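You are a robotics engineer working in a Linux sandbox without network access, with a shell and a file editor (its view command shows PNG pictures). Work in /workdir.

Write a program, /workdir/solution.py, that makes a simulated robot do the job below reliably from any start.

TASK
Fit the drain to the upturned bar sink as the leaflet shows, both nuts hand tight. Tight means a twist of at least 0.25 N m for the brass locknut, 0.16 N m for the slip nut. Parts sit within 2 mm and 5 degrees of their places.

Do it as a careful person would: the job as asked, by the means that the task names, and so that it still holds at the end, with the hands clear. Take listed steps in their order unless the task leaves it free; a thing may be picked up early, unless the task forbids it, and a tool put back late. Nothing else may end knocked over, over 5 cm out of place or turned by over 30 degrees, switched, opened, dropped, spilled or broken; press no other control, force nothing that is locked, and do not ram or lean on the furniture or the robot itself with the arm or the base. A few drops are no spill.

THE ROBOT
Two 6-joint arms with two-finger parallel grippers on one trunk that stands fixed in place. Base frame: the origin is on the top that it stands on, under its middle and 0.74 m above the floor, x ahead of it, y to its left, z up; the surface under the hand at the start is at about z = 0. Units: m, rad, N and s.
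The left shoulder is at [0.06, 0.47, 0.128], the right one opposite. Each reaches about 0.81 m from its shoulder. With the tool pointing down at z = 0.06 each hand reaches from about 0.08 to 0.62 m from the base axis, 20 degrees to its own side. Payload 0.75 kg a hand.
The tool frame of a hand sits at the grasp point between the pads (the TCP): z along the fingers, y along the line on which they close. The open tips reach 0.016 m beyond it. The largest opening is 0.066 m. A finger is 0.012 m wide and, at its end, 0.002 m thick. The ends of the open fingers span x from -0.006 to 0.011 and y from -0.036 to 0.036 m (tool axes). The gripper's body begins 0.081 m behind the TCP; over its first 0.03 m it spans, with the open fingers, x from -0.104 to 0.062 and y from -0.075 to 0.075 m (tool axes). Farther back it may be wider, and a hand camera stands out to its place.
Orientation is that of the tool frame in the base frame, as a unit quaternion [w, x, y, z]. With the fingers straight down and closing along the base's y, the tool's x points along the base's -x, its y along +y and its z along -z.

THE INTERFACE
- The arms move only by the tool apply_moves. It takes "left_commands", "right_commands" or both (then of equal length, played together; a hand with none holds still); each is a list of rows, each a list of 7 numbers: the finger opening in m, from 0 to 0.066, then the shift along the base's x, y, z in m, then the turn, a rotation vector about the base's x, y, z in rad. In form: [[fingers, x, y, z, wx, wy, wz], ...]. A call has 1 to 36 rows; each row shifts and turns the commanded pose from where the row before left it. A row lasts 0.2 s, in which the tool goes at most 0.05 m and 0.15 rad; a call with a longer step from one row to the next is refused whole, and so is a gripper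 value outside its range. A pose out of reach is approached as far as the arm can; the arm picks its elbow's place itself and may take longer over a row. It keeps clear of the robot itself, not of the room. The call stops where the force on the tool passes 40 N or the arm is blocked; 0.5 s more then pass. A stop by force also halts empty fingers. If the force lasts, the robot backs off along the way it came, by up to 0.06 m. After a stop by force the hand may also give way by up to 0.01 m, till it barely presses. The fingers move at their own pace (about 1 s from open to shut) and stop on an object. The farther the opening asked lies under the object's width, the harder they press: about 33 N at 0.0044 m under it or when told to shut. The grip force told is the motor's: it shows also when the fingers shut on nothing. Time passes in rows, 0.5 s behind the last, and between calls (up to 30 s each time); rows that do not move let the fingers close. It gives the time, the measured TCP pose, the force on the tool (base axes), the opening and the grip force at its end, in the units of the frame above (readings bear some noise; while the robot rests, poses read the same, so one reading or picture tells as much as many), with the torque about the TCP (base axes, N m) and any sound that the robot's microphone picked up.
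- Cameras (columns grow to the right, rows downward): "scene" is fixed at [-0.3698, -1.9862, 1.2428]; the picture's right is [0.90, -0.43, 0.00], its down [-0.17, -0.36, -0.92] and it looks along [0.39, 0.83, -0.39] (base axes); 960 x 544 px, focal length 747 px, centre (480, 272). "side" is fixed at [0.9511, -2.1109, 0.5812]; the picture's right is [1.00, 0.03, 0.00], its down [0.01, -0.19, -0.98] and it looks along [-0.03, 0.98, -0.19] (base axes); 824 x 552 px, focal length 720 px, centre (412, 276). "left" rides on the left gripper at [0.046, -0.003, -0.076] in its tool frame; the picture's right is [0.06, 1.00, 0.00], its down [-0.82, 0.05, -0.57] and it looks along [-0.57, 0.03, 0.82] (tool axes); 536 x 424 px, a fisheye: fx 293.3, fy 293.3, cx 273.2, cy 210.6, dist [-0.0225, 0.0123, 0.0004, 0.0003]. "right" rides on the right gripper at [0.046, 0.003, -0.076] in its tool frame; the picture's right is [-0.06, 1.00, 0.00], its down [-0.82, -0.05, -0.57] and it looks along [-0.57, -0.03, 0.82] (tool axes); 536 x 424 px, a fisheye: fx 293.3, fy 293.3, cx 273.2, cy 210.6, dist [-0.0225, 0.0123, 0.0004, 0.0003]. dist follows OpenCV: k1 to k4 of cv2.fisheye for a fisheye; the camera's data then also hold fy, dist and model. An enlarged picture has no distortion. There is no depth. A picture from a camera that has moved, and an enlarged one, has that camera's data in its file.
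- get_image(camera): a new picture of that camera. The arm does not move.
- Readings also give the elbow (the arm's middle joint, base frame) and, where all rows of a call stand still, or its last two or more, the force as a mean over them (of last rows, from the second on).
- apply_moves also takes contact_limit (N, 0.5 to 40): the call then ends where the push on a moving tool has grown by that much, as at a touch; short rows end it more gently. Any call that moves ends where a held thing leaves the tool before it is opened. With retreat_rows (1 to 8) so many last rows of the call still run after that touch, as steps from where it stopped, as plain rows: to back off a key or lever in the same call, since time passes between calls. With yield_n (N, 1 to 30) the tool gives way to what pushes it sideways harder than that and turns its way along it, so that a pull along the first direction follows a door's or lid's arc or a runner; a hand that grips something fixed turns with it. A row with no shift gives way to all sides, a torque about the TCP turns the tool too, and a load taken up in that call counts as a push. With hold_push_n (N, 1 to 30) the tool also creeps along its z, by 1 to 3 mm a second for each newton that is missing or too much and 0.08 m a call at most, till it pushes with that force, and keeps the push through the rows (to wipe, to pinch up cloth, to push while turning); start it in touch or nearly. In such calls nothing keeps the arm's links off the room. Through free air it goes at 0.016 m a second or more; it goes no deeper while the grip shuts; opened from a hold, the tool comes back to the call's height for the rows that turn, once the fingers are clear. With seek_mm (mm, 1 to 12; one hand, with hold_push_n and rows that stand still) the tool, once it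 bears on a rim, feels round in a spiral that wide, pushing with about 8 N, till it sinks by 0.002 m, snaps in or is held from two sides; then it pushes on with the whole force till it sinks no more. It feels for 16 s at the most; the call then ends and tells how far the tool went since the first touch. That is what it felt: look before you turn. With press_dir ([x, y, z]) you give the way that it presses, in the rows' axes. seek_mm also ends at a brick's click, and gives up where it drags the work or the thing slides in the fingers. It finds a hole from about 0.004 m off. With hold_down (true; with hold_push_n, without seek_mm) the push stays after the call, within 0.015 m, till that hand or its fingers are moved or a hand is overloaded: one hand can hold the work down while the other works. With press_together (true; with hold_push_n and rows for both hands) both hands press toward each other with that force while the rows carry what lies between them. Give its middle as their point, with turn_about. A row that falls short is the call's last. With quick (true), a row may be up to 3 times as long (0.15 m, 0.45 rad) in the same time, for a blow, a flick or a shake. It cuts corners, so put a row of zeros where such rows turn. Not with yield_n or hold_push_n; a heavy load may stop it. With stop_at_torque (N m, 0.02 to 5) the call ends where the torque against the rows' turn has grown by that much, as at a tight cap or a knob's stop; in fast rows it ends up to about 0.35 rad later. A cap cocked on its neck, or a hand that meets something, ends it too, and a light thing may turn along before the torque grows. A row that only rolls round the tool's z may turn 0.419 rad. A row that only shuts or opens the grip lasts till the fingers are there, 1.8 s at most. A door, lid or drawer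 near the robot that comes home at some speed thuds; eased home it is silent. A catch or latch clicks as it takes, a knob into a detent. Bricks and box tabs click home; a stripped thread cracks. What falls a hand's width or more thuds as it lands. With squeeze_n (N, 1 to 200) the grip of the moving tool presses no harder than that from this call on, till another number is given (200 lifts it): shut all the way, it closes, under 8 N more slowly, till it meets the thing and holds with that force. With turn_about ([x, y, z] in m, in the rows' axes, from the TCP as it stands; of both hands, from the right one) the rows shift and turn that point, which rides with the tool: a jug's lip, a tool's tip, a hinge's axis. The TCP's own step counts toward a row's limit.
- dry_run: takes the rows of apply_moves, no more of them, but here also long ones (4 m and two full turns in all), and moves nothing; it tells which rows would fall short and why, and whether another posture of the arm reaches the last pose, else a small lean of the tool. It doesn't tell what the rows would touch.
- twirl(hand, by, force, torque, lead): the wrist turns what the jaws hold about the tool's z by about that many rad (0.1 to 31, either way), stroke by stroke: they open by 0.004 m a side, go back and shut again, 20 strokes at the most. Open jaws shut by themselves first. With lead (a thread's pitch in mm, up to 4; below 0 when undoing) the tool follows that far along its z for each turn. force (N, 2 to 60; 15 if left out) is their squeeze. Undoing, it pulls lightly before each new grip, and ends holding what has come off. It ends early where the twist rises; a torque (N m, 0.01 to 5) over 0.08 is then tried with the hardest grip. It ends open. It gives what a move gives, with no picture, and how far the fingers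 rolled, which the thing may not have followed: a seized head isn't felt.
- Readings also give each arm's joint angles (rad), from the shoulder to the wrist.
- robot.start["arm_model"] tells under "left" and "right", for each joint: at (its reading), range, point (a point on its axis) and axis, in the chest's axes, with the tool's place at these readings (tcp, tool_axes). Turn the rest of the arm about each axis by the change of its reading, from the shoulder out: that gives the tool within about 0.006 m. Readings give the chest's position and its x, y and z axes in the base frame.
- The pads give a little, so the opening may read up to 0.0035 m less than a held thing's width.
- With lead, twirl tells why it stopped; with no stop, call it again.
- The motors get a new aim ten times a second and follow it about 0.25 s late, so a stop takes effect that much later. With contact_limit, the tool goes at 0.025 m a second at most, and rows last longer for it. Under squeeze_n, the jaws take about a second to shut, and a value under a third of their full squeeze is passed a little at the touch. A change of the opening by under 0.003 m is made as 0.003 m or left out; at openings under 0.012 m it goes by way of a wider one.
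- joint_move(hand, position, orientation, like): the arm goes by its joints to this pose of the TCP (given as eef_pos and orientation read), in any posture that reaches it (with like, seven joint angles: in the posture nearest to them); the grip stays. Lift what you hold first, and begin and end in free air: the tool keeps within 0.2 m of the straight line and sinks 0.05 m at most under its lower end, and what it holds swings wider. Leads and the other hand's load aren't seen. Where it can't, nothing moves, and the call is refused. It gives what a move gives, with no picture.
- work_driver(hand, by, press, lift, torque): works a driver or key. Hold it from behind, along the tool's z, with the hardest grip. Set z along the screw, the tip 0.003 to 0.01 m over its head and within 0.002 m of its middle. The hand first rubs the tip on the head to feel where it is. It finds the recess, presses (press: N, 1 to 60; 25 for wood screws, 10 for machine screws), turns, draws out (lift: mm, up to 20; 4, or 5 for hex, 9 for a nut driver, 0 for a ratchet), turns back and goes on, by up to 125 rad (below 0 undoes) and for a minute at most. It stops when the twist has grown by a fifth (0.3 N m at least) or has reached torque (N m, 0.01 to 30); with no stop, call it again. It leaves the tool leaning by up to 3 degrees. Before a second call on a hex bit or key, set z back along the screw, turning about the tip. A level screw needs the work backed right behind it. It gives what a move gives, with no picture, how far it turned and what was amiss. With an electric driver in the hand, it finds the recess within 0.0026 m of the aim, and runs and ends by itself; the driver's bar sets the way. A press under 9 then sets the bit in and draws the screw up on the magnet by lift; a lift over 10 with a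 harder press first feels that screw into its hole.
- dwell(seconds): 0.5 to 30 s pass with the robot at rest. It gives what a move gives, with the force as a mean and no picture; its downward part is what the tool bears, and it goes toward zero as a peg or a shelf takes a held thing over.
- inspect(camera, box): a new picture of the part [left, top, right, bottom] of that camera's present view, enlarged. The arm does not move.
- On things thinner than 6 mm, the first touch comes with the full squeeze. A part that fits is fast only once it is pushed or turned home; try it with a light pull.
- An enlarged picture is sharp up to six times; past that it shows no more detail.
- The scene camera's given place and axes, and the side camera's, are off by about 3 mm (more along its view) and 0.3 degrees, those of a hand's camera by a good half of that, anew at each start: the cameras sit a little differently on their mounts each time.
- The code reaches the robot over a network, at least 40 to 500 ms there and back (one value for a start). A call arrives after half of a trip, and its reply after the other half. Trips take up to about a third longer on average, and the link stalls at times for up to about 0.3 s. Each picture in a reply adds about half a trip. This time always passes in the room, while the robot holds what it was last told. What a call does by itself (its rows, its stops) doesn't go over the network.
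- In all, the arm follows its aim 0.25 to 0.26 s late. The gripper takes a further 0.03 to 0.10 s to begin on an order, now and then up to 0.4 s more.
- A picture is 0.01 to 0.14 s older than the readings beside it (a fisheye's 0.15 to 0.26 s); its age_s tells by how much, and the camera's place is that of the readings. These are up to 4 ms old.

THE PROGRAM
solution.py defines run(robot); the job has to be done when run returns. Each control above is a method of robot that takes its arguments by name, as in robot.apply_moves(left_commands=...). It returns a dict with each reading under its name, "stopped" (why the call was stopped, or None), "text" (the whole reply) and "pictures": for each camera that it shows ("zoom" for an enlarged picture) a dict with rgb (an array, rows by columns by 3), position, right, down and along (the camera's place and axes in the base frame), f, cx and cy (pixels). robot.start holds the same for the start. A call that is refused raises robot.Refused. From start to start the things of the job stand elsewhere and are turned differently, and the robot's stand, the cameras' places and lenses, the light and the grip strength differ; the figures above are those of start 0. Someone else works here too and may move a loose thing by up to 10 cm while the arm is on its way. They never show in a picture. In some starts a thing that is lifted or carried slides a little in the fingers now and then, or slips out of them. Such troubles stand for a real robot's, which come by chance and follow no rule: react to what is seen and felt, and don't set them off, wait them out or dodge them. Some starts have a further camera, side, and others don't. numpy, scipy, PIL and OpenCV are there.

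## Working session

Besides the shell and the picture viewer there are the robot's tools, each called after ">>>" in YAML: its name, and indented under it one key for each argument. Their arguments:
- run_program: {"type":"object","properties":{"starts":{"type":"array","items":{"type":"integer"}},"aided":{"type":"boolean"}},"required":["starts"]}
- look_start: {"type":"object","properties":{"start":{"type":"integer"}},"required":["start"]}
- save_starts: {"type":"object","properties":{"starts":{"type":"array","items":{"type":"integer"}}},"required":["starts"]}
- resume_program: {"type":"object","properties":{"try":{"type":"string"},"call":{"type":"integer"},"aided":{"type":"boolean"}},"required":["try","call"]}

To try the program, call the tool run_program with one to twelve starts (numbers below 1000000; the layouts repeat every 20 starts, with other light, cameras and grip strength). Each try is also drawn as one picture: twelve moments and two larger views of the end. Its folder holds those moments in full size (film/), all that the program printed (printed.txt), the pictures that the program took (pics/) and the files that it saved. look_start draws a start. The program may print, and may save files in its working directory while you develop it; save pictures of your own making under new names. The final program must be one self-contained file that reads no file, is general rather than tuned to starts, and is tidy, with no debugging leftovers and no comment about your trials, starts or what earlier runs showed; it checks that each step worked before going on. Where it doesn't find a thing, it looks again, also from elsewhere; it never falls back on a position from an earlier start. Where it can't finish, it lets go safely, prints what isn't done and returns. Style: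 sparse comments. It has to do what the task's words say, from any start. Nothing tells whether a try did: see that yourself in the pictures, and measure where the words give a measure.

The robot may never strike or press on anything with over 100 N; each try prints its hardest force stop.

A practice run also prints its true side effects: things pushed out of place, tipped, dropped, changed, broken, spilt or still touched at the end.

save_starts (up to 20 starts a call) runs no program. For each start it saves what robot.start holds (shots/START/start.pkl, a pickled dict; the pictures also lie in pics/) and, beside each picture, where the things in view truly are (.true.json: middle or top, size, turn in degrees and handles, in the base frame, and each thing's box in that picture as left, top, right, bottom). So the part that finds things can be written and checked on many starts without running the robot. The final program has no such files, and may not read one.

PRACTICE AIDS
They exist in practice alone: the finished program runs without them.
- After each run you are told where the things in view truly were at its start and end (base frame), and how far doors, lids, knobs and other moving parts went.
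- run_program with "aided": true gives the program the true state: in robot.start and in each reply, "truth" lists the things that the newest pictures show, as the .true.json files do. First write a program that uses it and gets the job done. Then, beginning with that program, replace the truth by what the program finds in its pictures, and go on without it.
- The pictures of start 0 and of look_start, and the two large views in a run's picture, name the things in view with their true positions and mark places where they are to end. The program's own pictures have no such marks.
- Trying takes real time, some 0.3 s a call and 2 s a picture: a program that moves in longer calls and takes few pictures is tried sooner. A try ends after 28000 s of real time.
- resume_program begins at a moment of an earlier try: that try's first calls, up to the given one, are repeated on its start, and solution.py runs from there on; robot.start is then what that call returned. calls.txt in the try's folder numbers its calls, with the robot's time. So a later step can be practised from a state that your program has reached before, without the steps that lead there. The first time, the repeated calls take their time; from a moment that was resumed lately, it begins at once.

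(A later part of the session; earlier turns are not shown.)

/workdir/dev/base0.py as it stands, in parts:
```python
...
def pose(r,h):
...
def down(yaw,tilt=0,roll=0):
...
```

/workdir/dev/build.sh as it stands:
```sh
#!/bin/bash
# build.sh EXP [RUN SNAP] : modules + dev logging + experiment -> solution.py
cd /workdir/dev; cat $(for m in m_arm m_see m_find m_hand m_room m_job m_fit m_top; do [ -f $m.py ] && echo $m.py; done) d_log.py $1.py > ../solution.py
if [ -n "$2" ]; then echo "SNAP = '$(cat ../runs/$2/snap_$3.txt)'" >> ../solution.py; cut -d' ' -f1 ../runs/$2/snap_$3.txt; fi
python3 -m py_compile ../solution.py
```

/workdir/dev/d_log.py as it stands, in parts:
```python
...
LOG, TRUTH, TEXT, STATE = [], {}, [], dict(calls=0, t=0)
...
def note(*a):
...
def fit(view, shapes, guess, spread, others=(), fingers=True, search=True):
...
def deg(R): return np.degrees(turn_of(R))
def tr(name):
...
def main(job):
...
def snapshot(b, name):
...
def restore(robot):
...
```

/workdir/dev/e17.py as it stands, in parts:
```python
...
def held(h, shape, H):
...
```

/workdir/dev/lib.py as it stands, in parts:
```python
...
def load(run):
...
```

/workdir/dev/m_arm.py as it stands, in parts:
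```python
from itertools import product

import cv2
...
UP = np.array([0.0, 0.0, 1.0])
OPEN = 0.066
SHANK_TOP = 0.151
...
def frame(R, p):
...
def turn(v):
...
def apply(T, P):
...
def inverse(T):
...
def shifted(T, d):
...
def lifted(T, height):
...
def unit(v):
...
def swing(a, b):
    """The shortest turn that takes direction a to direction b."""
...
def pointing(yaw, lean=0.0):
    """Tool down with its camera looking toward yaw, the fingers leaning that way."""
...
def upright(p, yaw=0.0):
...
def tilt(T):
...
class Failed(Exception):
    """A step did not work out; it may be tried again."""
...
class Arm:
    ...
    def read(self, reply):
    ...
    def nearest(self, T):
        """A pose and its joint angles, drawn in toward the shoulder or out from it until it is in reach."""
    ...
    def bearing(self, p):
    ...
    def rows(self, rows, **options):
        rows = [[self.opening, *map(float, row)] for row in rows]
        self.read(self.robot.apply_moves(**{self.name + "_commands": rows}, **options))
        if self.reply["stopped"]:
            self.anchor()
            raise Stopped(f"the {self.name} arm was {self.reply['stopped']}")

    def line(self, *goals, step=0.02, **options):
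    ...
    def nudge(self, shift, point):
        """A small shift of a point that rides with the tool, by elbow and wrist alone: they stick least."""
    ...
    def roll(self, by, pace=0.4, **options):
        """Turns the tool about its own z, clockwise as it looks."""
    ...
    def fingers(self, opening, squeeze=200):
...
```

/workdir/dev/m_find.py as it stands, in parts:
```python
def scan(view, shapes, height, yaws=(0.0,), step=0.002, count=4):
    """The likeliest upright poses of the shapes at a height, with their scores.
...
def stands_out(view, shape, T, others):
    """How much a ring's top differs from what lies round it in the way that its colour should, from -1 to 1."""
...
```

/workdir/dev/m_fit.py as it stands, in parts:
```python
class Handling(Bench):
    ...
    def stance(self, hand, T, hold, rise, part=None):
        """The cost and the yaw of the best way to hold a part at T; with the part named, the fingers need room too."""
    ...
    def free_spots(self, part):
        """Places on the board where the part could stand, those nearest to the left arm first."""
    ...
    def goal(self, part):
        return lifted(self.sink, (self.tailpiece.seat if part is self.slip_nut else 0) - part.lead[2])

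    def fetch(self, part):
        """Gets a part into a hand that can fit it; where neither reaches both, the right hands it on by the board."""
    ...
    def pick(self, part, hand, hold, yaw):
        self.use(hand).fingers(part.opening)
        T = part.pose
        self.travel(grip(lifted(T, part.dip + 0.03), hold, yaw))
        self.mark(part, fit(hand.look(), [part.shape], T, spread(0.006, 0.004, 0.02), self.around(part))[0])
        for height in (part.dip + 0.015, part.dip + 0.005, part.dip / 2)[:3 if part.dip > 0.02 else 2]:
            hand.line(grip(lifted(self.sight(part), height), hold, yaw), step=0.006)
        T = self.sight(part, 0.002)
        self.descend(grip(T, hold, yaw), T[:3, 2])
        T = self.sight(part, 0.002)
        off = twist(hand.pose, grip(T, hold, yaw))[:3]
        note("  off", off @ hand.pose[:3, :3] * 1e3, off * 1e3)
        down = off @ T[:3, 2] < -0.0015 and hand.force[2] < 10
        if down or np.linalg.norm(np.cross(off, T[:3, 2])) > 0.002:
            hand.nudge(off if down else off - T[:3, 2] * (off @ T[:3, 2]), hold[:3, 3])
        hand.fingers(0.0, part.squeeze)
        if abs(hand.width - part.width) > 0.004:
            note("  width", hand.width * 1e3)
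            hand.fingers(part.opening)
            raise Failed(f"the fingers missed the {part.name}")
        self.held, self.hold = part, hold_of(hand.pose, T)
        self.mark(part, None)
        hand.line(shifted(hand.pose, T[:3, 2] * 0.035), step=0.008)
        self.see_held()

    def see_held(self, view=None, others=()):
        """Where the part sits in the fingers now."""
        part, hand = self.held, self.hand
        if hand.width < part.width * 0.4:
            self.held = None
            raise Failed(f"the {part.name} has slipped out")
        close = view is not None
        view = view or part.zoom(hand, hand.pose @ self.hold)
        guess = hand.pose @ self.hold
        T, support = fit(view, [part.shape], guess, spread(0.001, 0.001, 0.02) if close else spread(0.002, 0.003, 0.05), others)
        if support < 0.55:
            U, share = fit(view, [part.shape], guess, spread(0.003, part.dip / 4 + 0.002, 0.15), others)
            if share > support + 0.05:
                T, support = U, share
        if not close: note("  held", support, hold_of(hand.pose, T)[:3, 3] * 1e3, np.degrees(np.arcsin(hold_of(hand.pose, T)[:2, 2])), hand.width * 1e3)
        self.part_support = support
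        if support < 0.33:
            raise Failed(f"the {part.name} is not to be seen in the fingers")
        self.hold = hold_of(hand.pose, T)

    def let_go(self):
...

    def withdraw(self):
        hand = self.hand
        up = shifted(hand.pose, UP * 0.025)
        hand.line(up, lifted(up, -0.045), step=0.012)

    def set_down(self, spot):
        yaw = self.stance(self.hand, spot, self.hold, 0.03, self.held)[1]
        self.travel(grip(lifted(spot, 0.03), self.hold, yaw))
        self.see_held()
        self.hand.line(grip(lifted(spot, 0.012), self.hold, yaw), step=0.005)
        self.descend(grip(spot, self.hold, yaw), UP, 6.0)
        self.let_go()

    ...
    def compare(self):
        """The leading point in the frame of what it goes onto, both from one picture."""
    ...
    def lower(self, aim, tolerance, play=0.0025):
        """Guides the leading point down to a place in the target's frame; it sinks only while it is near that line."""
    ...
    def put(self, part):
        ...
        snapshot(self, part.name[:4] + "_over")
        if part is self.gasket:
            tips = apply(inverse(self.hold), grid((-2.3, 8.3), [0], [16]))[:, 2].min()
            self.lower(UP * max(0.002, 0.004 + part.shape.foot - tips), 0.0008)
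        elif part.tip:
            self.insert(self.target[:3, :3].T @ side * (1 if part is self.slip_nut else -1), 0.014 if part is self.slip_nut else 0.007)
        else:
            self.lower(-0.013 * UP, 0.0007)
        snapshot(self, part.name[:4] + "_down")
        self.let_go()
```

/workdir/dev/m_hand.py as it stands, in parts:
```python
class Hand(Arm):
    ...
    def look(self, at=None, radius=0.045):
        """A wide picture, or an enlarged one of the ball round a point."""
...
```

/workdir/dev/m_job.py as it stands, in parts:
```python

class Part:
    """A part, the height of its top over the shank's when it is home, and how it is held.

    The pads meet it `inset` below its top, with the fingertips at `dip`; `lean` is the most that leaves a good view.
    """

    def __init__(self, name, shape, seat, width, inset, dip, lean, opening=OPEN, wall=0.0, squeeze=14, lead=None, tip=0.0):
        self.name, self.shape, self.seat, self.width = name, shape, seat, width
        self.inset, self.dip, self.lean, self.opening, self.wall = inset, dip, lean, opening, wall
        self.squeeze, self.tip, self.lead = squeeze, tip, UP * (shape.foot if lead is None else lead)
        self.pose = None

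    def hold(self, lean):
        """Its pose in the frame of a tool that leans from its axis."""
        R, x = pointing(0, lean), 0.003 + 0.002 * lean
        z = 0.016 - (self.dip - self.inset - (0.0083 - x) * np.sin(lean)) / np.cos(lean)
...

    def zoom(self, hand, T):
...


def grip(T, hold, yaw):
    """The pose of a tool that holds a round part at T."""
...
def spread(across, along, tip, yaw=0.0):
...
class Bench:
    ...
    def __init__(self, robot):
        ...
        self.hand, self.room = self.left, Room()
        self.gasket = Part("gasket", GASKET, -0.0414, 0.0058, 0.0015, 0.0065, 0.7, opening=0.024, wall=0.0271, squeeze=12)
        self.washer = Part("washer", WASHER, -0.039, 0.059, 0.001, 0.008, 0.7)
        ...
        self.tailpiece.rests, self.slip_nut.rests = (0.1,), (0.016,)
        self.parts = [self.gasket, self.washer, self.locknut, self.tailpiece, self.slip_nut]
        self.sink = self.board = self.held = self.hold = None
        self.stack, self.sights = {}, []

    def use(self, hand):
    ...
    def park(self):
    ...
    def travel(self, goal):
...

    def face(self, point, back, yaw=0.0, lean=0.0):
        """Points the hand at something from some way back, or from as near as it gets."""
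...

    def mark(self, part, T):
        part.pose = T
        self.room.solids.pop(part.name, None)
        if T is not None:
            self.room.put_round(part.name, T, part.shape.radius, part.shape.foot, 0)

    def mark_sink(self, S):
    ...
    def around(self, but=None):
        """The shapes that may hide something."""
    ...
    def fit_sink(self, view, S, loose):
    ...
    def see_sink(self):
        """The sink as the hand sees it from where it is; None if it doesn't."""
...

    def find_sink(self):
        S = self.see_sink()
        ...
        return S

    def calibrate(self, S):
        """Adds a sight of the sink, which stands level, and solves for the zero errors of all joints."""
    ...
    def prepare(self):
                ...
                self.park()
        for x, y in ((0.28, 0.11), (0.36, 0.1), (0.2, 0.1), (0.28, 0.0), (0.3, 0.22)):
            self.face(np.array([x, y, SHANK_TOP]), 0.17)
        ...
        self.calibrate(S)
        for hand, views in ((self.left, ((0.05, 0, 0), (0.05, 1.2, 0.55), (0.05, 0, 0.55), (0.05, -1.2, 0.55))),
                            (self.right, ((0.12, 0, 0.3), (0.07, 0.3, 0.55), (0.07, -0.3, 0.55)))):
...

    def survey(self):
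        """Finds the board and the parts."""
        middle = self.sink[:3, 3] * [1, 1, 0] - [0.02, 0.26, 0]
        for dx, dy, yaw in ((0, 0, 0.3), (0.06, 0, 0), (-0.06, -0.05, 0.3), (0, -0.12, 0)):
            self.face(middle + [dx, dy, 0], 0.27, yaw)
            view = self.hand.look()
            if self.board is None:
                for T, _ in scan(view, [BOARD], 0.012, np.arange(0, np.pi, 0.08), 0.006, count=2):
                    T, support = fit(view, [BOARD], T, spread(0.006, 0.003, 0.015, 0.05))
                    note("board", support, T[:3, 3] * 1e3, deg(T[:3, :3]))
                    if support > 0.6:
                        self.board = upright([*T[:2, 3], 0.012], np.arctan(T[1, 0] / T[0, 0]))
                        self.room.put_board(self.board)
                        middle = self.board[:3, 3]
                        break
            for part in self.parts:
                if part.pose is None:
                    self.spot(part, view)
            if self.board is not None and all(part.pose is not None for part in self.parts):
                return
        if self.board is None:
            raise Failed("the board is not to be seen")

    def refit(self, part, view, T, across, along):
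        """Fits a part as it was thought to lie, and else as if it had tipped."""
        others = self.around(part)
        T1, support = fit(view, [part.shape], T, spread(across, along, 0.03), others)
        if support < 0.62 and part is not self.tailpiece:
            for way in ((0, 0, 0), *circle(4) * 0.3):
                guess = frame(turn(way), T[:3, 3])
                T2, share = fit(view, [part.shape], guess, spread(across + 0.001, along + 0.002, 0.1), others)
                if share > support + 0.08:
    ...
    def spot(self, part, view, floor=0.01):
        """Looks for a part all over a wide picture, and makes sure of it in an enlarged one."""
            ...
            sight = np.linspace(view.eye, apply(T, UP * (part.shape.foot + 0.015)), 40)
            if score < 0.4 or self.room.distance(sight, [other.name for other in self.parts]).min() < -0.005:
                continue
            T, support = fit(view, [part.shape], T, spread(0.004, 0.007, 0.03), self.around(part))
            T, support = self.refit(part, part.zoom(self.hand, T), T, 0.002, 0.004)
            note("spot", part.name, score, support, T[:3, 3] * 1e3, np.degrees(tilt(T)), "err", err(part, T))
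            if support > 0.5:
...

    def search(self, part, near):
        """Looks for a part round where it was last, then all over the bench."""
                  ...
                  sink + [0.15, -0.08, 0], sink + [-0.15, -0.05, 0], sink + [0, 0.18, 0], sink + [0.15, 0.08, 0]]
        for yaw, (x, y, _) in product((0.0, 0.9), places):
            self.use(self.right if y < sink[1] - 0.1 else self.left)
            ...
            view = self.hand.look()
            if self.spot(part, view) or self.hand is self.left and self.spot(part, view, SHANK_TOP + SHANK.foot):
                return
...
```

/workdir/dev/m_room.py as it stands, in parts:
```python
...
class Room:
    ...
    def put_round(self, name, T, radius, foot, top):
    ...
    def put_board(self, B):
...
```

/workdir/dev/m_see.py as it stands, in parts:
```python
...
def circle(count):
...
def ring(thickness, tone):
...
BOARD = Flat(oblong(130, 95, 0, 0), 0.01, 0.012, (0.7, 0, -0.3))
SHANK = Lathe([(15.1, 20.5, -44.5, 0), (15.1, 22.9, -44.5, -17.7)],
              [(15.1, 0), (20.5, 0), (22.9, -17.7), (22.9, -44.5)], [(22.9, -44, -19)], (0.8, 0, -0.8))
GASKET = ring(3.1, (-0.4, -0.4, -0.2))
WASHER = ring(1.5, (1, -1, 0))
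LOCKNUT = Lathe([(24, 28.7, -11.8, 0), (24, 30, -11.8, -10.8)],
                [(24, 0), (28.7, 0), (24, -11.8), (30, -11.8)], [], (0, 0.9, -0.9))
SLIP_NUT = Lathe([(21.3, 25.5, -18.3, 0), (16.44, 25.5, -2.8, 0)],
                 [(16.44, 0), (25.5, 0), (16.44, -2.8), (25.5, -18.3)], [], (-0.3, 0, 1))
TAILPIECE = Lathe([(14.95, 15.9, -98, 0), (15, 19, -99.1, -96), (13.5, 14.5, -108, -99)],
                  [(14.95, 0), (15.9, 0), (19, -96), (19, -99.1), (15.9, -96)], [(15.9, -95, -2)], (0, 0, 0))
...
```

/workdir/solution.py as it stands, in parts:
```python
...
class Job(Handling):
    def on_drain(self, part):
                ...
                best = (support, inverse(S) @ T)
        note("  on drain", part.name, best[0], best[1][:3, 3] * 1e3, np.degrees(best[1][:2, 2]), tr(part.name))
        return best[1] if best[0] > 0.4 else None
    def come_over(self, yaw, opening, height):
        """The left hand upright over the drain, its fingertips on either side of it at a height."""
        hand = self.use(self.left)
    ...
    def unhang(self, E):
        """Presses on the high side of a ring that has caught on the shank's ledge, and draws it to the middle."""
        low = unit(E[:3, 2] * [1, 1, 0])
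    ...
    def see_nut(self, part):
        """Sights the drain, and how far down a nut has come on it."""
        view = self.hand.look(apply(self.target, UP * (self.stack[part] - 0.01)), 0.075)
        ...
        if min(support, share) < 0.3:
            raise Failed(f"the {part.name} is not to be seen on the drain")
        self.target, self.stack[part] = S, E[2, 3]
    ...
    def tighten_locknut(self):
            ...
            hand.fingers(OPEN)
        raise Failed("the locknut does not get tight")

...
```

```bash
cd /workdir/dev; mkdir -p bak; cp m_*.py bak/; python3 - <<'E'
import re
def sub(f, old, new, count=1):
    s=open(f).read()
    assert old in s, (f, old)
    open(f,'w').write(s.replace(old,new,count))
def between(f, a, b, new):
    s=open(f).read(); i=s.index(a); j=s.index(b,i) if b else len(s)
    open(f,'w').write(s[:i]+new+s[j:])

sub('m_arm.py','from itertools import product\n','from dataclasses import dataclass\nfrom itertools import product\n')
sub('m_arm.py','''        self.read(self.robot.apply_moves(**{self.name + "_commands": rows}, **options))
''','''        try:
            self.read(self.robot.apply_moves(**{self.name + "_commands": rows}, **options))
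        except self.robot.Refused as reason:
            raise Failed(f"a move was refused: {reason}") from None
''')
between('m_job.py','class Part:','    def hold(self, lean)','''@dataclass(eq=False)
class Part:
    name: str
    shape: Lathe
    rests: tuple  # heights over the shank's top at which its own top may come to rest, the proper one first
    width: float
    inset: float  # how far below its top the pads meet it
    dip: float  # how far below its top the fingertips reach
    lean: float  # the greatest lean of the hand that leaves a good view
    squeeze: float
    opening: float = OPEN
    wall: float = 0.0  # the radius of its wall, if it is held by that
    tip: float = 0.0  # how far it is tipped to start it into a close fit
    seat: float = None  # of a nut, the height of its top when it is screwed home
    pose: np.ndarray = None
    last: np.ndarray = None

    @property
    def lead(self):
        """The middle of the edge that meets the drain first."""
        return UP * self.shape.tubes[-1 if self.tip else 0, 2]

''')
between('m_job.py','        self.gasket = Part(','        self.parts = [','''        self.gasket = Part("gasket", GASKET, (-0.0414, -0.0175), 0.0058, 0.0015, 0.0065, 0.7, 12, 0.024, wall=0.0271)
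        self.washer = Part("washer", WASHER, (-0.039, -0.019), 0.059, 0.001, 0.008, 0.7, 14)
        self.locknut = Part("locknut", LOCKNUT, (-0.017, -0.024, -0.009), 0.0575, 0.004, 0.01, 0.7, 20, seat=-0.025)
        self.tailpiece = Part("tailpiece", TAILPIECE, (0.1,), 0.0305, 0.05, 0.06, 0.8, 25, 0.05, tip=0.11)
        self.slip_nut = Part("slip nut", SLIP_NUT, (0.016, 0.01), 0.0495, 0.007, 0.015, 0.62, 20, tip=0.12, seat=0.008)
''')
sub('m_job.py','''        if T is not None:
            self.room.put_round(''','''        if T is not None:
            part.last = T[:3, 3]
            self.room.put_round(''')
between('m_job.py','    def find_sink','    def calibrate','''    def seek_sink(self):
        """Looks for the sink from one place after another."""
        places = [(0.28, 0.11), (0.36, 0.1), (0.2, 0.1), (0.28, 0.0), (0.3, 0.22), (0.42, 0.0), (0.15, 0.2)]
        for lean, (x, y) in product((0.0, 0.4), places if self.sink is None else [self.sink[:2, 3], *places]):
            try:
                self.face(np.array([x, y, SHANK_TOP]), 0.22 if self.tailpiece in self.stack else 0.17, lean=lean)
            except Failed:
                continue
            S = self.see_sink()
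            if S is not None:
                return S
        raise Failed("the sink is not to be seen")

    def find_sink(self):
        S = self.see_sink()
        if S is None:
            self.withdraw()
            self.mark_sink(self.seek_sink())
            raise Failed("the sink was lost from view")
        self.mark_sink(S)
        return S

''')
between('m_job.py','        for x, y in ((0.28, 0.11)','        for hand, views','        self.calibrate(self.seek_sink())\n')
sub('m_job.py','    def face(self','''    def withdraw(self):
        up = shifted(self.hand.pose, UP * (0.035 if self.held else 0.025))
        self.hand.line(up, self.hand.nearest(lifted(up, -0.045))[0], step=0.012)

    def face(self''')
between('m_fit.py','    def withdraw(self)','    def set_down','')
between('m_job.py','    def survey','    def refit','''    def survey(self):
        """Finds the board and the parts."""
        middle = self.sink[:3, 3] * [1, 1, 0] - [0.02, 0.26, 0]
        for dx, dy, yaw in ((0, 0, 0.3), (0.06, 0, 0), (-0.06, -0.05, 0.3), (0, -0.12, 0), (0.12, -0.1, -0.3)):
            self.face(middle + [dx, dy, 0], 0.27, yaw)
            view = self.hand.look()
            for part in self.parts:
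                if part.pose is None:
                    self.spot(part, view)
            if self.board is None and self.see_board(view):
                middle = self.board[:3, 3]
            if self.board is not None and all(part.pose is not None for part in self.parts):
                return
        if self.board is None:
            raise Failed("the board is not to be seen")

    def see_board(self, view):
        """Finds the board, with its x away from the rails on which the rings lie."""
        for T, _ in scan(view, [BOARD], 0.012, np.arange(0, np.pi, 0.08), 0.006, count=2):
            T, support = fit(view, [BOARD], T, spread(0.006, 0.003, 0.015, 0.05))
            note("board", support, T[:3, 3] * 1e3, deg(T[:3, :3]))
            if support > 0.6:
                self.board = upright([*T[:2, 3], 0.012], np.arctan(T[1, 0] / T[0, 0]))
                rings = [ring.pose[:3, 3] for ring in (self.gasket, self.washer) if ring.pose is not None]
                if len(rings) == 2 and apply(inverse(self.board), rings)[:, 0].min() > 0.05:
                    self.board = self.board @ upright([0, 0, 0], np.pi)
                self.room.put_board(self.board)
                return True
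        return False

''')
sub('m_job.py','''            if score < 0.4 or self.room''','''            taken = any(np.linalg.norm((other.pose - T)[:2, 3]) < 0.025 for other in self.parts if other.pose is not None)
            if score < 0.4 or taken or self.room''')
sub('m_job.py','''            T, support = self.refit(part, part.zoom(self.hand, T), T, 0.002, 0.004)
            note("spot", part.name, score, support,''','''            close = part.zoom(self.hand, T)
            T, support = self.refit(part, close, T, 0.002, 0.004)
            note("spot", part.name, score, support, stands_out(close, part.shape, T, self.around(part)),''')
between('m_job.py','    def search','        for yaw, (x, y, _)','''    def search(self, part):
        """Looks for a part round where it was last, then all over the bench."""
        sink, board = self.sink[:3, 3], self.board[:3, 3]
        places = [board if part.last is None else part.last, board, board + [0.1, 0.03, 0], board + [-0.1, 0.03, 0],
                  board + [0, -0.15, 0], sink, sink + [0.15, -0.08, 0], sink + [-0.15, -0.05, 0], sink + [0, 0.18, 0],
                  sink + [0.15, 0.08, 0]]
''')
sub('m_job.py','''            if self.spot(part, view) or self.hand is self.left and self.spot(part, view, SHANK_TOP + SHANK.foot):''','''            if self.spot(part, view) or self.spot(part, view, SHANK_TOP + SHANK.foot):''')
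sub('m_fit.py','self.tailpiece.seat if','self.tailpiece.rests[0] if')
sub('m_fit.py','''            self.held = None
            raise Failed(f"the {part.name} has slipped out")''','''            raise Failed(f"the {part.name} has slipped out")''')
sub('m_fit.py','''        self.see_held()
        self.hand.line(grip(lifted(spot, 0.012)''','''        self.hand.line(grip(lifted(spot, 0.012)''')
sub('m_fit.py','''        snapshot(self, part.name[:4] + "_down")
        self.let_go()
''','''        snapshot(self, part.name[:4] + "_down")
        self.let_go()
        self.mark(part, None)
''')
E
cat > m_top.py <<'E'


class Job(Handling):
    """The steps of the leaflet."""

    def on_drain(self, part):
        """How a part sits on the drain, in the sink's frame; None if it isn't seen there."""
        S = self.find_sink()
        guesses = [upright(UP * height) for height in part.rests]
        if part in (self.gasket, self.washer):
            guesses += [frame(turn(way), -0.027 * UP) for way in circle(6) * 0.35]
        view = self.hand.look(apply(S, UP * (part.rests[0] + part.shape.foot / 2)), max(0.055, -0.65 * part.shape.foot))
        S = self.fit_sink(view, S, spread(0.001, 0.001, 0.005, 0.005))[0]
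        others = [(SHANK, S)] + [(other.shape, lifted(S, height)) for other, height in self.stack.items()]
        fits = [fit(view, [part.shape], S @ E, spread(0.001, 0.003, 0.1 if tilt(E) else 0.04), others) for E in guesses]
        T, support = max(fits, key=lambda found: found[1])
        E = inverse(S) @ T
        note("  on drain", part.name, support, stands_out(view, part.shape, T, others), E[:3, 3] * 1e3, np.degrees(E[:2, 2]), np.array([f[1] for f in fits]) * 100, tr(part.name))
        return E if support > 0.45 and np.hypot(*E[:2, 3]) < 0.006 else None

    def settle(self, part):
        """Checks whether a part is on the drain, and helps it down where it has caught."""
        for yaw in (None, 0.0, 0.9, -0.9) if part is not self.slip_nut else (0.0, 0.9, -0.9):
            if yaw is not None:
                self.use(self.left if part.seat else self.hand).fingers(OPEN)
                self.face(apply(self.sink, UP * max(0, part.rests[0] / 2)), 0.11, yaw, 0.7)
            E = self.on_drain(part)
            if E is not None:
                break
        else:
            return False
        if part in (self.gasket, self.washer) and (tilt(E) > 0.1 or E[2, 3] > part.rests[0] + 0.004):
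            self.unhang(E)
        else:
            self.stack[part] = E[2, 3] if part.seat else part.rests[0]
            self.mark_sink(self.sink)
            self.misses = 0
            snapshot(self, part.name[:4] + "_on")
        return True

    def come_over(self, yaw, opening, height):
        """The left hand upright over the drain, its fingertips on either side of it at a height."""
        hand = self.use(self.left)
        hand.fingers(opening)
        self.travel(hand.nearest(frame(pointing(yaw), apply(self.sink, 0.045 * UP)))[0])
        self.target = self.find_sink()
        for tips in (0.012, height):
            R = swing(UP, self.target[:3, 2]) @ pointing(yaw)
            hand.line(frame(R, apply(self.target, (tips + 0.016) * UP)), step=0.004)
            self.compare()

    def unhang(self, E):
        """Presses on the high side of a ring that has caught on the shank's ledge, and draws it to the middle."""
        low = unit((E[:3, 2] + E[:3, 3] / 0.05) * [1, 1, 0])
        way, facing = self.sink[:3, :3] @ low, self.left.bearing(self.sink[:3, 3])
        self.come_over(facing + (np.arctan2(way[1], way[0]) - facing) % np.pi - np.pi / 2, 0.058, -0.003)
        at = self.lower(0.005 * low - 0.01 * UP, 0.0008)
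        for aside, height in ((5, -15), (5, -19), (5, -22), (5, -25), (2, -25), (0, -25), (0, -30), (0, -35)):
            off = (aside * low + height * UP) / 1000 - at
            at = self.nudge(np.r_[off[:2], np.clip(off[2], -0.005, 0)])
            note("    ring", tr("gasket"))
        self.hand.fingers(OPEN)
        self.withdraw()

    def see_nut(self, part):
        """Sights the drain, and how far down a nut has come on it."""
        view = self.hand.look(apply(self.target, UP * (self.stack[part] - 0.01)), 0.075)
        S, support = self.fit_sink(view, self.target, spread(0.002, 0.0015, 0.012, 0.015))
        others = [(SHANK, S)] + [(other.shape, lifted(S, z)) for other, z in self.stack.items() if other is not part]
        T, share = fit(view, [part.shape], lifted(S, self.stack[part]), spread(0.0007, 0.0015, 0.01), others)
        E = inverse(S) @ T
        note("  nut", E[:3, 3] * 1e3, share, support, "S", S[:3, 3] * 1e3, "tool", apply(inverse(S) @ self.hand.pose, 0.016 * UP if part is self.locknut else part.hold(0.62)[:3, 3]) * 1e3, tr(part.name) and (tr(part.name)[1][1], TRUTH[part.name.split()[-1]]['yaw'], tr("sink")[0][:2]))
        if min(support, share) < 0.3:
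            raise Failed(f"the {part.name} is not to be seen on the drain")
        self.target, self.stack[part] = S, E[2, 3]
        return S

    def clasp(self, part, squeeze):
        self.hand.fingers(0.0, squeeze)
        if abs(self.hand.width - part.width) > 0.005:
            raise Failed(f"the fingers missed the {part.name}")

    def twist_felt(self, part):
        """The steady torque with which a nut resists being screwed down."""
        self.hand.rows(np.zeros((3, 6)))
        note("   felt", self.hand.torque[2], self.hand.width * 1e3)
        if abs(self.hand.width - part.width) > 0.005:
            raise Failed(f"the fingers have slid off the {part.name}")
        return self.hand.torque[2]

    def tighten_locknut(self):
        """Rolls the locknut down from above, slowly when it is near its seat."""
        part, hand = self.locknut, self.left
        self.come_over(hand.bearing(self.sink[:3, 3]), OPEN, self.stack[part] + 0.006)
        for _ in range(12):
            hand.roll(hand.q[5] - 2.8)
            self.see_nut(part)
            self.lower(UP * (self.stack[part] - 0.008), 0.0012)
            near = self.stack[part] < part.seat + 0.0035
            self.clasp(part, 28 if near else 20)
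            try:
                for by in [1.7] * 3 if near else [5.2]:
                    if self.twist_felt(part) < 0.25:
                        hand.roll(by, 0.05 if near else 0.4, stop_at_torque=0.3)
            except Stopped:
                pass
            for _ in range(6 if near else 0):
                if self.twist_felt(part) > 0.45:
                    return
                hand.roll(0.025)
            hand.fingers(OPEN)
        raise Failed("the locknut does not get tight")

    def tighten_slip_nut(self):
        """Swings the leaning hand round the tube. A first swing with open fingers learns the way and the idle torque."""
        part, hand = self.slip_nut, self.use(self.left)
        hold, facing = part.hold(part.lean), hand.bearing(self.sink[:3, 3])

        def goal(S, yaw):
            return grip(lifted(S, self.stack[part]), hold, facing + yaw)

        def sweep(S, start, end):
            hand.line(*[goal(S, yaw) for yaw in np.linspace(start, end, int(abs(end - start) / 0.1) + 2)[1:]])

        hand.fingers(OPEN)
        self.travel(lifted(goal(self.sink, 0), -0.08))
        self.target = self.find_sink()
        for back in (0.04, 0.015, 0.0):
            hand.line(lifted(goal(self.target, 0), -back), step=0.005)
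            self.see_nut(part)
        stops, last = [], 0.0
        for yaw in np.linspace(1.4, -1.4, 5):
            sweep(self.target, last, yaw)
            stops.append((last, yaw, hand.torque[2], self.see_nut(part)))
            last = yaw
        for _ in range(22):
            sweep(stops[2][3], last, 0.0)
            sweep(stops[0][3], 0.0, stops[0][1])
            if np.linalg.norm((self.see_nut(part) - stops[0][3])[:2, 3]) > 0.005:
                raise Failed("the sink has shifted")
            self.clasp(part, 13)
            for start, last, idle, S in stops[1:]:
                sweep(S, start, last)
                note("   swung", hand.torque[2] - idle)
                if hand.torque[2] - idle > 0.18 and self.stack[part] < part.seat + 0.0025:
                    self.clasp(part, 24)
                    for _ in range(6):
                        if self.twist_felt(part) - idle > 0.4:
                            return
                        point = apply(hand.pose, hold[:3, 3])
                        hand.line(upright(point, -0.03) @ shifted(hand.pose, -point))
                    break
            hand.fingers(OPEN)
        raise Failed("the slip nut does not get tight")

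    def tighten(self, part):
        if part is self.locknut:
            self.tighten_locknut()
        else:
            self.tighten_slip_nut()
        self.hand.fingers(OPEN)
        self.see_nut(part)
        self.withdraw()
        if abs(self.stack[part] - part.seat) > 0.0025:
            raise Failed(f"the {part.name} is tight, but not at its seat")
        self.tight.append(part)
        snapshot(self, part.name[:4] + "_tight")

    def undone(self):
        return [part for part in self.parts if part not in self.stack or part.seat and part not in self.tight]

    def step(self, part):
        if self.held and (self.held is not part or self.misses >= 2):
            self.put_back()
        elif self.held:
            self.put(part)
        elif part in self.stack:
            self.tighten(part)
        elif part.pose is not None:
            self.fetch(part)
        elif part.last is None or np.linalg.norm((part.last - self.sink[:3, 3])[:2]) > 0.06 or not self.settle(part):
            self.search(part)

    def put_back(self):
        spots = [T for T in self.free_spots(self.held) if self.stance(self.hand, T, self.hold, 0.03, self.held)[0] < 2]
        if not spots:
            raise Failed(f"there is no place to put the {self.held.name} down")
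        self.set_down(spots[0])
        self.misses = 0

    def recover(self, part):
        """Gets the hand clear after a failed step, and drops what is no longer sure."""
        hand = self.hand
        if self.held and hand.width < 0.4 * self.held.width:
            self.held.last, self.held = hand.pose[:3, 3], None
        self.misses += self.held is not None
        if not self.held and hand.opening == 0:
            hand.fingers(OPEN)
        if part in self.stack:
            del self.stack[part]
            self.mark(part, None)
        if hand.pose[2, 3] < 0.3:
            self.withdraw()

    def work(self):
        for _ in range(90):
            if not self.undone():
                return
            part = self.undone()[0]
            try:
                if self.board is None:
                    self.prepare()
                    snapshot(self, "prep")
                self.step(part)
            except Failed as reason:
                print(f"Trying again: {reason}.")
                note("FAILED", reason)
                with suppress(Failed):
                    self.recover(part)

    def finish(self):
        for step in (self.put_back, self.let_go):
            if self.held:
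                with suppress(Failed):
                    step()
        with suppress(Failed):
            self.park()
        for part in self.undone():
            print(f"Not done: the {part.name} is not {'tight' if part in self.stack else 'fitted'}.")
E
python3 - <<'E'
def sub(f, old, new, count=1):
    s=open(f).read()
    assert old in s, (f, old)
    open(f,'w').write(s.replace(old,new,count))
sub('/workdir/dev/m_arm.py','from dataclasses','from contextlib import suppress\nfrom dataclasses')
sub('/workdir/dev/m_job.py','self.stack, self.sights = {}, []','self.stack, self.tight, self.sights, self.misses = {}, [], [], 0')
E
cat > full.py <<'E'


def job(robot):
    b = restore(robot) if 'SNAP' in globals() else Job(robot)
    b.work(); b.finish()
    note('END', [tr(p.name) for p in b.parts], tr('sink'))
run = main(job)
E
./build.sh full; python3 -c "
from lib import *
class R: start=pickle.load(open('/workdir/shots/0/start.pkl','rb'))
b=Job(R); print([(p.name,p.lead) for p in b.parts]); print(b.undone()[0].name)"
```

```text
[('gasket', array([-0., -0., -0.])), ('washer', array([-0., -0., -0.])), ('locknut', array([-0.  , -0.  , -0.01])), ('tailpiece', array([-0.  , -0.  , -0.11])), ('slip nut', array([-0., -0., -0.]))]
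gasket
```

>>> run_program:
  starts: [1,2,3,5,6,7]
  aided: true

```text
start 1: the program ran to its end; ended at 1376 s after 810 calls; force stops 0; side effects: none; picture: runs/051_start1/film.png
truly, at the start (base frame, m): drain gasket middle [0.107, -0.115, 0.023], turned -91.0 degrees; friction washer middle [0.105, -0.211, 0.022], turned -91.0 degrees; flanged tailpiece middle [0.279, -0.166, 0.058], turned -91.0 degrees; brass locknut middle [0.289, -0.098, 0.019], turned 178.0 degrees; slip nut middle [0.181, -0.236, 0.022], turned -80.0 degrees; sink drain leaflet middle [0.469, -0.214, 0.133], turned -91.0 degrees; screen panel middle [0.71, 0.32, 0.149], turned -90.0 degrees; rough butcher block middle [0.77, -0.41, 0.155], turned -90.0 degrees
truly, at the end (base frame, m): drain gasket middle [0.239, 0.068, 0.107], turned -92.0 degrees; friction washer middle [0.239, 0.068, 0.111], turned -45.0 degrees; flanged tailpiece middle [0.24, 0.069, 0.197], turned -74.0 degrees; brass locknut middle [0.239, 0.069, 0.119], turned 141.0 degrees; slip nut middle [0.239, 0.069, 0.149], turned -43.0 degrees; sink drain leaflet middle [0.469, -0.214, 0.133], turned -91.0 degrees; drain parts board middle [0.189, -0.166, 0.01], turned -92.0 degrees
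Trying again: the sink has shifted.
Trying again: the sink has shifted.
Trying again: the sink has shifted.
Trying again: the sink has shifted.
Trying again: the sink has shifted.
Trying again: the sink has shifted.
Trying again: the fingers have slid off the slip nut.
real 1353 cpu 45 pictures 348

start 2: the program ran to its end; ended at 834 s after 652 calls; force stops 0; side effects: none; picture: runs/051_start2/film.png
truly, at the start (base frame, m): drain gasket middle [0.117, -0.133, 0.023], turned -87.0 degrees; friction washer middle [0.123, -0.228, 0.022], turned -87.0 degrees; flanged tailpiece middle [0.292, -0.17, 0.058], turned -87.0 degrees; brass locknut middle [0.322, -0.098, 0.019], turned -96.0 degrees; slip nut middle [0.265, -0.25, 0.022], turned 81.0 degrees; sink drain leaflet middle [0.472, -0.2, 0.133], turned -90.0 degrees; drain parts board middle [0.203, -0.176, 0.01], turned -87.0 degrees; screen panel middle [0.71, 0.32, 0.149], turned -90.0 degrees
truly, at the end (base frame, m): drain gasket middle [0.2, 0.077, 0.107], turned -107.0 degrees; friction washer middle [0.201, 0.075, 0.111], turned -45.0 degrees; flanged tailpiece middle [0.201, 0.076, 0.197], turned -61.0 degrees; brass locknut middle [0.201, 0.076, 0.119], turned -143.0 degrees; slip nut middle [0.201, 0.076, 0.149], turned 146.0 degrees; sink drain leaflet middle [0.472, -0.2, 0.133], turned -90.0 degrees; drain parts board middle [0.203, -0.176, 0.01], turned -87.0 degrees
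Trying again: the sink has shifted.
Trying again: the sink has shifted.
Trying again: the sink has shifted.
real 977 cpu 39 pictures 271

start 3: the program ran to its end; ended at 757 s after 481 calls; force stops 0; side effects: none; picture: runs/051_start3/film.png
truly, at the start (base frame, m): drain gasket middle [0.194, -0.105, 0.023], turned -78.0 degrees; friction washer middle [0.213, -0.199, 0.022], turned -78.0 degrees; flanged tailpiece middle [0.373, -0.116, 0.058], turned -78.0 degrees; brass locknut middle [0.372, -0.044, 0.019], turned 84.0 degrees; slip nut middle [0.314, -0.216, 0.022], turned 168.0 degrees; upturned bar sink middle [0.302, 0.14, 0.076], turned -90.0 degrees; sink drain leaflet middle [0.546, -0.107, 0.133], turned -91.0 degrees; drain parts board middle [0.285, -0.135, 0.01], turned -78.0 degrees
truly, at the end (base frame, m): drain gasket middle [0.305, 0.138, 0.107], turned -57.0 degrees; friction washer middle [0.306, 0.139, 0.111], turned -37.0 degrees; flanged tailpiece middle [0.306, 0.138, 0.197], turned -108.0 degrees; brass locknut middle [0.306, 0.138, 0.119], turned 73.0 degrees; slip nut middle [0.306, 0.138, 0.149], turned 51.0 degrees; upturned bar sink middle [0.306, 0.138, 0.076], turned -92.0 degrees; drain parts board middle [0.285, -0.135, 0.01], turned -78.0 degrees
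Trying again: the slip nut is not where it was.
real 872 cpu 26 pictures 184

start 5: the program ran to its end; ended at 889 s after 534 calls; force stops 0; side effects: none; picture: runs/051_start5/film.png
truly, at the start (base frame, m): drain gasket middle [0.126, -0.092, 0.023], turned -85.0 degrees; friction washer middle [0.135, -0.187, 0.022], turned -85.0 degrees; flanged tailpiece middle [0.303, -0.123, 0.058], turned -85.0 degrees; brass locknut middle [0.201, -0.069, 0.019], turned -4.0 degrees; slip nut middle [0.319, -0.229, 0.018], turned 13.0 degrees; sink drain leaflet middle [0.47, -0.151, 0.133], turned -89.0 degrees; screen panel middle [0.71, 0.37, 0.149], turned -90.0 degrees; drain parts board middle [0.213, -0.132, 0.01], turned -85.0 degrees; rough butcher block middle [0.77, -0.36, 0.155], turned -90.0 degrees; upturned bar sink middle [0.202, 0.14, 0.076], turned -90.0 degrees
truly, at the end (base frame, m): drain gasket middle [0.207, 0.136, 0.107], turned 175.0 degrees; friction washer middle [0.206, 0.138, 0.111], turned -30.0 degrees; flanged tailpiece middle [0.207, 0.136, 0.197], turned -85.0 degrees; brass locknut middle [0.206, 0.137, 0.119], turned 32.0 degrees; slip nut middle [0.206, 0.137, 0.149], turned -148.0 degrees; upturned bar sink middle [0.206, 0.137, 0.076], turned -92.0 degrees; sink drain leaflet middle [0.47, -0.151, 0.133], turned -89.0 degrees; screen panel middle [0.71, 0.37, 0.149], turned -90.0 degrees
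Trying again: the sink has shifted.
real 976 cpu 34 pictures 199

start 6: the program ran to its end; ended at 878 s after 733 calls; force stops 0; side effects: none; picture: runs/051_start6/film.png
truly, at the start (base frame, m): drain gasket middle [0.219, -0.072, 0.023], turned -90.0 degrees; friction washer middle [0.219, -0.168, 0.022], turned -90.0 degrees; flanged tailpiece middle [0.392, -0.12, 0.058], turned -90.0 degrees; brass locknut middle [0.322, -0.048, 0.019], turned 104.0 degrees; slip nut middle [0.31, -0.194, 0.022], turned -109.0 degrees; upturned bar sink middle [0.302, 0.14, 0.076], turned -90.0 degrees; drain parts board middle [0.302, -0.12, 0.01], turned -90.0 degrees; sink drain leaflet middle [0.561, -0.127, 0.133], turned -86.0 degrees
truly, at the end (base frame, m): drain gasket middle [0.348, 0.101, 0.107], turned -59.0 degrees; friction washer middle [0.35, 0.102, 0.111], turned -44.0 degrees; flanged tailpiece middle [0.349, 0.101, 0.197], turned -46.0 degrees; brass locknut middle [0.349, 0.102, 0.119], turned 129.0 degrees; slip nut middle [0.349, 0.102, 0.149], turned -135.0 degrees; drain parts board middle [0.31, -0.137, 0.01], turned -89.0 degrees; upturned bar sink middle [0.349, 0.102, 0.076], turned -91.0 degrees
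Trying again: the locknut is not to be seen on the drain.
Trying again: the tailpiece is not where it was.
Trying again: the slip nut is not where it was.
Trying again: the sink has shifted.
real 1035 cpu 44 pictures 304

start 7: the program ran to its end; ended at 699 s after 512 calls; force stops 0; side effects: none; picture: runs/051_start7/film.png
truly, at the start (base frame, m): drain gasket middle [0.212, -0.069, 0.023], turned -86.0 degrees; friction washer middle [0.218, -0.165, 0.022], turned -86.0 degrees; flanged tailpiece middle [0.388, -0.106, 0.058], turned -86.0 degrees; brass locknut middle [0.31, -0.062, 0.019], turned -86.0 degrees; slip nut middle [0.369, -0.212, 0.018], turned -27.0 degrees; upturned bar sink middle [0.302, 0.14, 0.076], turned -90.0 degrees; drain parts board middle [0.298, -0.111, 0.01], turned -86.0 degrees; sink drain leaflet middle [0.564, -0.183, 0.133], turned -86.0 degrees
truly, at the end (base frame, m): drain gasket middle [0.366, 0.132, 0.107], turned -56.0 degrees; friction washer middle [0.364, 0.133, 0.111], turned -47.0 degrees; flanged tailpiece middle [0.364, 0.133, 0.197], turned -75.0 degrees; brass locknut middle [0.365, 0.133, 0.119], turned -75.0 degrees; slip nut middle [0.365, 0.133, 0.149], turned 7.0 degrees; upturned bar sink middle [0.365, 0.133, 0.076], turned -92.0 degrees; sink drain leaflet middle [0.58, -0.184, 0.133], turned -90.0 degrees; drain parts board middle [0.304, -0.125, 0.01], turned -88.0 degrees
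Trying again: the locknut is not to be seen on the drain.
Trying again: the tailpiece is not where it was.
real 812 cpu 31 pictures 199
```

```bash
cd /workdir/dev; cat > mv.py <<'E'
import pickle,sys,glob,numpy as np
# mv.py RUN [thresh mm]: when the sink/board/leaflet moved
for run in sorted(glob.glob(f'/workdir/runs/{sys.argv[1]}*')):
    L=pickle.load(open(run+'/log.pkl','rb'));th=float(sys.argv[2]) if len(sys.argv)>2 else 2.5
    print(run[14:]);last={};n=0;out=[]
    for i,e in enumerate(L):
        if e[0]=='call': n+=1
        if e[0]=='view':
            for k in ('sink','board','leaflet'):
                if k in e[5]:
                    p=np.array(e[5][k]['centre'][:2])*1e3
                    if k in last and np.linalg.norm(p-last[k])>th: out.append(f'{k[:2]}@{n}/L{i}{np.round(p-last[k]).astype(int)}');last[k]=p
                    last.setdefault(k,p)
    print('  ',' '.join(out))
    print('  ',' '.join(l.split()[-2]+'@'+l.split()[-1] for l in open(run+'/trace.txt') if 'SNAP' in l and ('_on' in l or 'tight' in l)))
E
python3 mv.py 051
```

```text
051_start1
   bo@48/L109[ -47 -106] bo@62/L135[ 47 106] bo@227/L519[ -47 -106] bo@241/L545[ 47 106] bo@274/L631[ -47 -106] bo@281/L642[ 47 106] bo@385/L841[ -47 -106] bo@389/L847[ 47 105] bo@422/L928[ -47 -105] bo@438/L956[ 47 105] si@504/L1107[ 5 -4] si@513/L1119[-2 -2] si@551/L1199[ 6 -3] si@589/L1279[ 7 -3] si@627/L1359[ 5 -5] si@665/L1439[ 4 -3] si@712/L1531[ 4 -4] si@721/L1543[-1 -3] si@759/L1623[9 1] si@768/L1635[ 2 -2] si@808/L1714[-2  7]
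   gask_on@223 wash_on@265 lock_on@305 lock_tight@367 tail_on@419 slip_on@472 slip_on@519 slip_on@557 slip_on@595 slip_on@633 slip_on@680 slip_on@727 slip_on@770 slip_tight@809
051_start2
   le@206/L473[ -1 250] le@221/L500[   1 -250] bo@328/L705[-61 -94] le@328/L705[ -1 250] bo@331/L710[61 94] le@331/L710[   1 -250] bo@366/L796[-61 -94] bo@381/L823[61 94] si@465/L1019[ 3 -2] si@474/L1031[-5 -4] si@512/L1111[ 3 -2] si@521/L1123[-2 -4] si@568/L1239[ 0 -4] si@606/L1319[ 2 -2] si@644/L1366[-2  4]
   gask_on@121 wash_on@203 lock_on@245 lock_tight@309 tail_on@363 slip_on@433 slip_on@480 slip_on@527 slip_on@574 slip_tight@651
051_start3
   bo@47/L102[-43 -85] bo@63/L130[43 85] bo@81/L180[-43 -85] bo@97/L214[43 85] bo@128/L297[-43 -85] bo@137/L310[43 85] bo@259/L552[-43 -85] bo@263/L558[43 85] bo@301/L650[-43 -85] bo@306/L664[43 85] bo@311/L673[-43 -85] bo@327/L701[43 85] si@415/L876[3 0]
   gask_on@77 wash_on@119 lock_on@175 lock_tight@241 tail_on@297 slip_on@356 slip_tight@480
051_start5
   le@272/L569[  1 251] le@276/L575[  -1 -251] si@458/L952[-2 -3] si@467/L964[6 7] si@476/L976[-2 -8]
   gask_on@102 wash_on@148 lock_on@192 lock_tight@254 tail_on@300 slip_on@381 slip_on@482 slip_tight@533
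051_start6
   si@366/L823[ 49 -40] bo@366/L823[  8 -17] le@366/L823[14 -1] si@591/L1327[-4  4] si@638/L1443[-3  2] si@656/L1467[ 2 -2] si@731/L1560[ 3 -2]
   gask_on@226 wash_on@266 lock_on@307 lock_on@370 lock_tight@396 tail_on@462 slip_on@559 slip_on@606 slip_tight@732
051_start7
   si@224/L501[62 -6] bo@224/L501[  6 -14] le@224/L501[15  0] le@245/L552[ -8 283] le@260/L572[   8 -283]
   gask_on@75 wash_on@122 lock_on@165 lock_on@228 lock_tight@256 tail_on@316 slip_on@396 slip_tight@511
```

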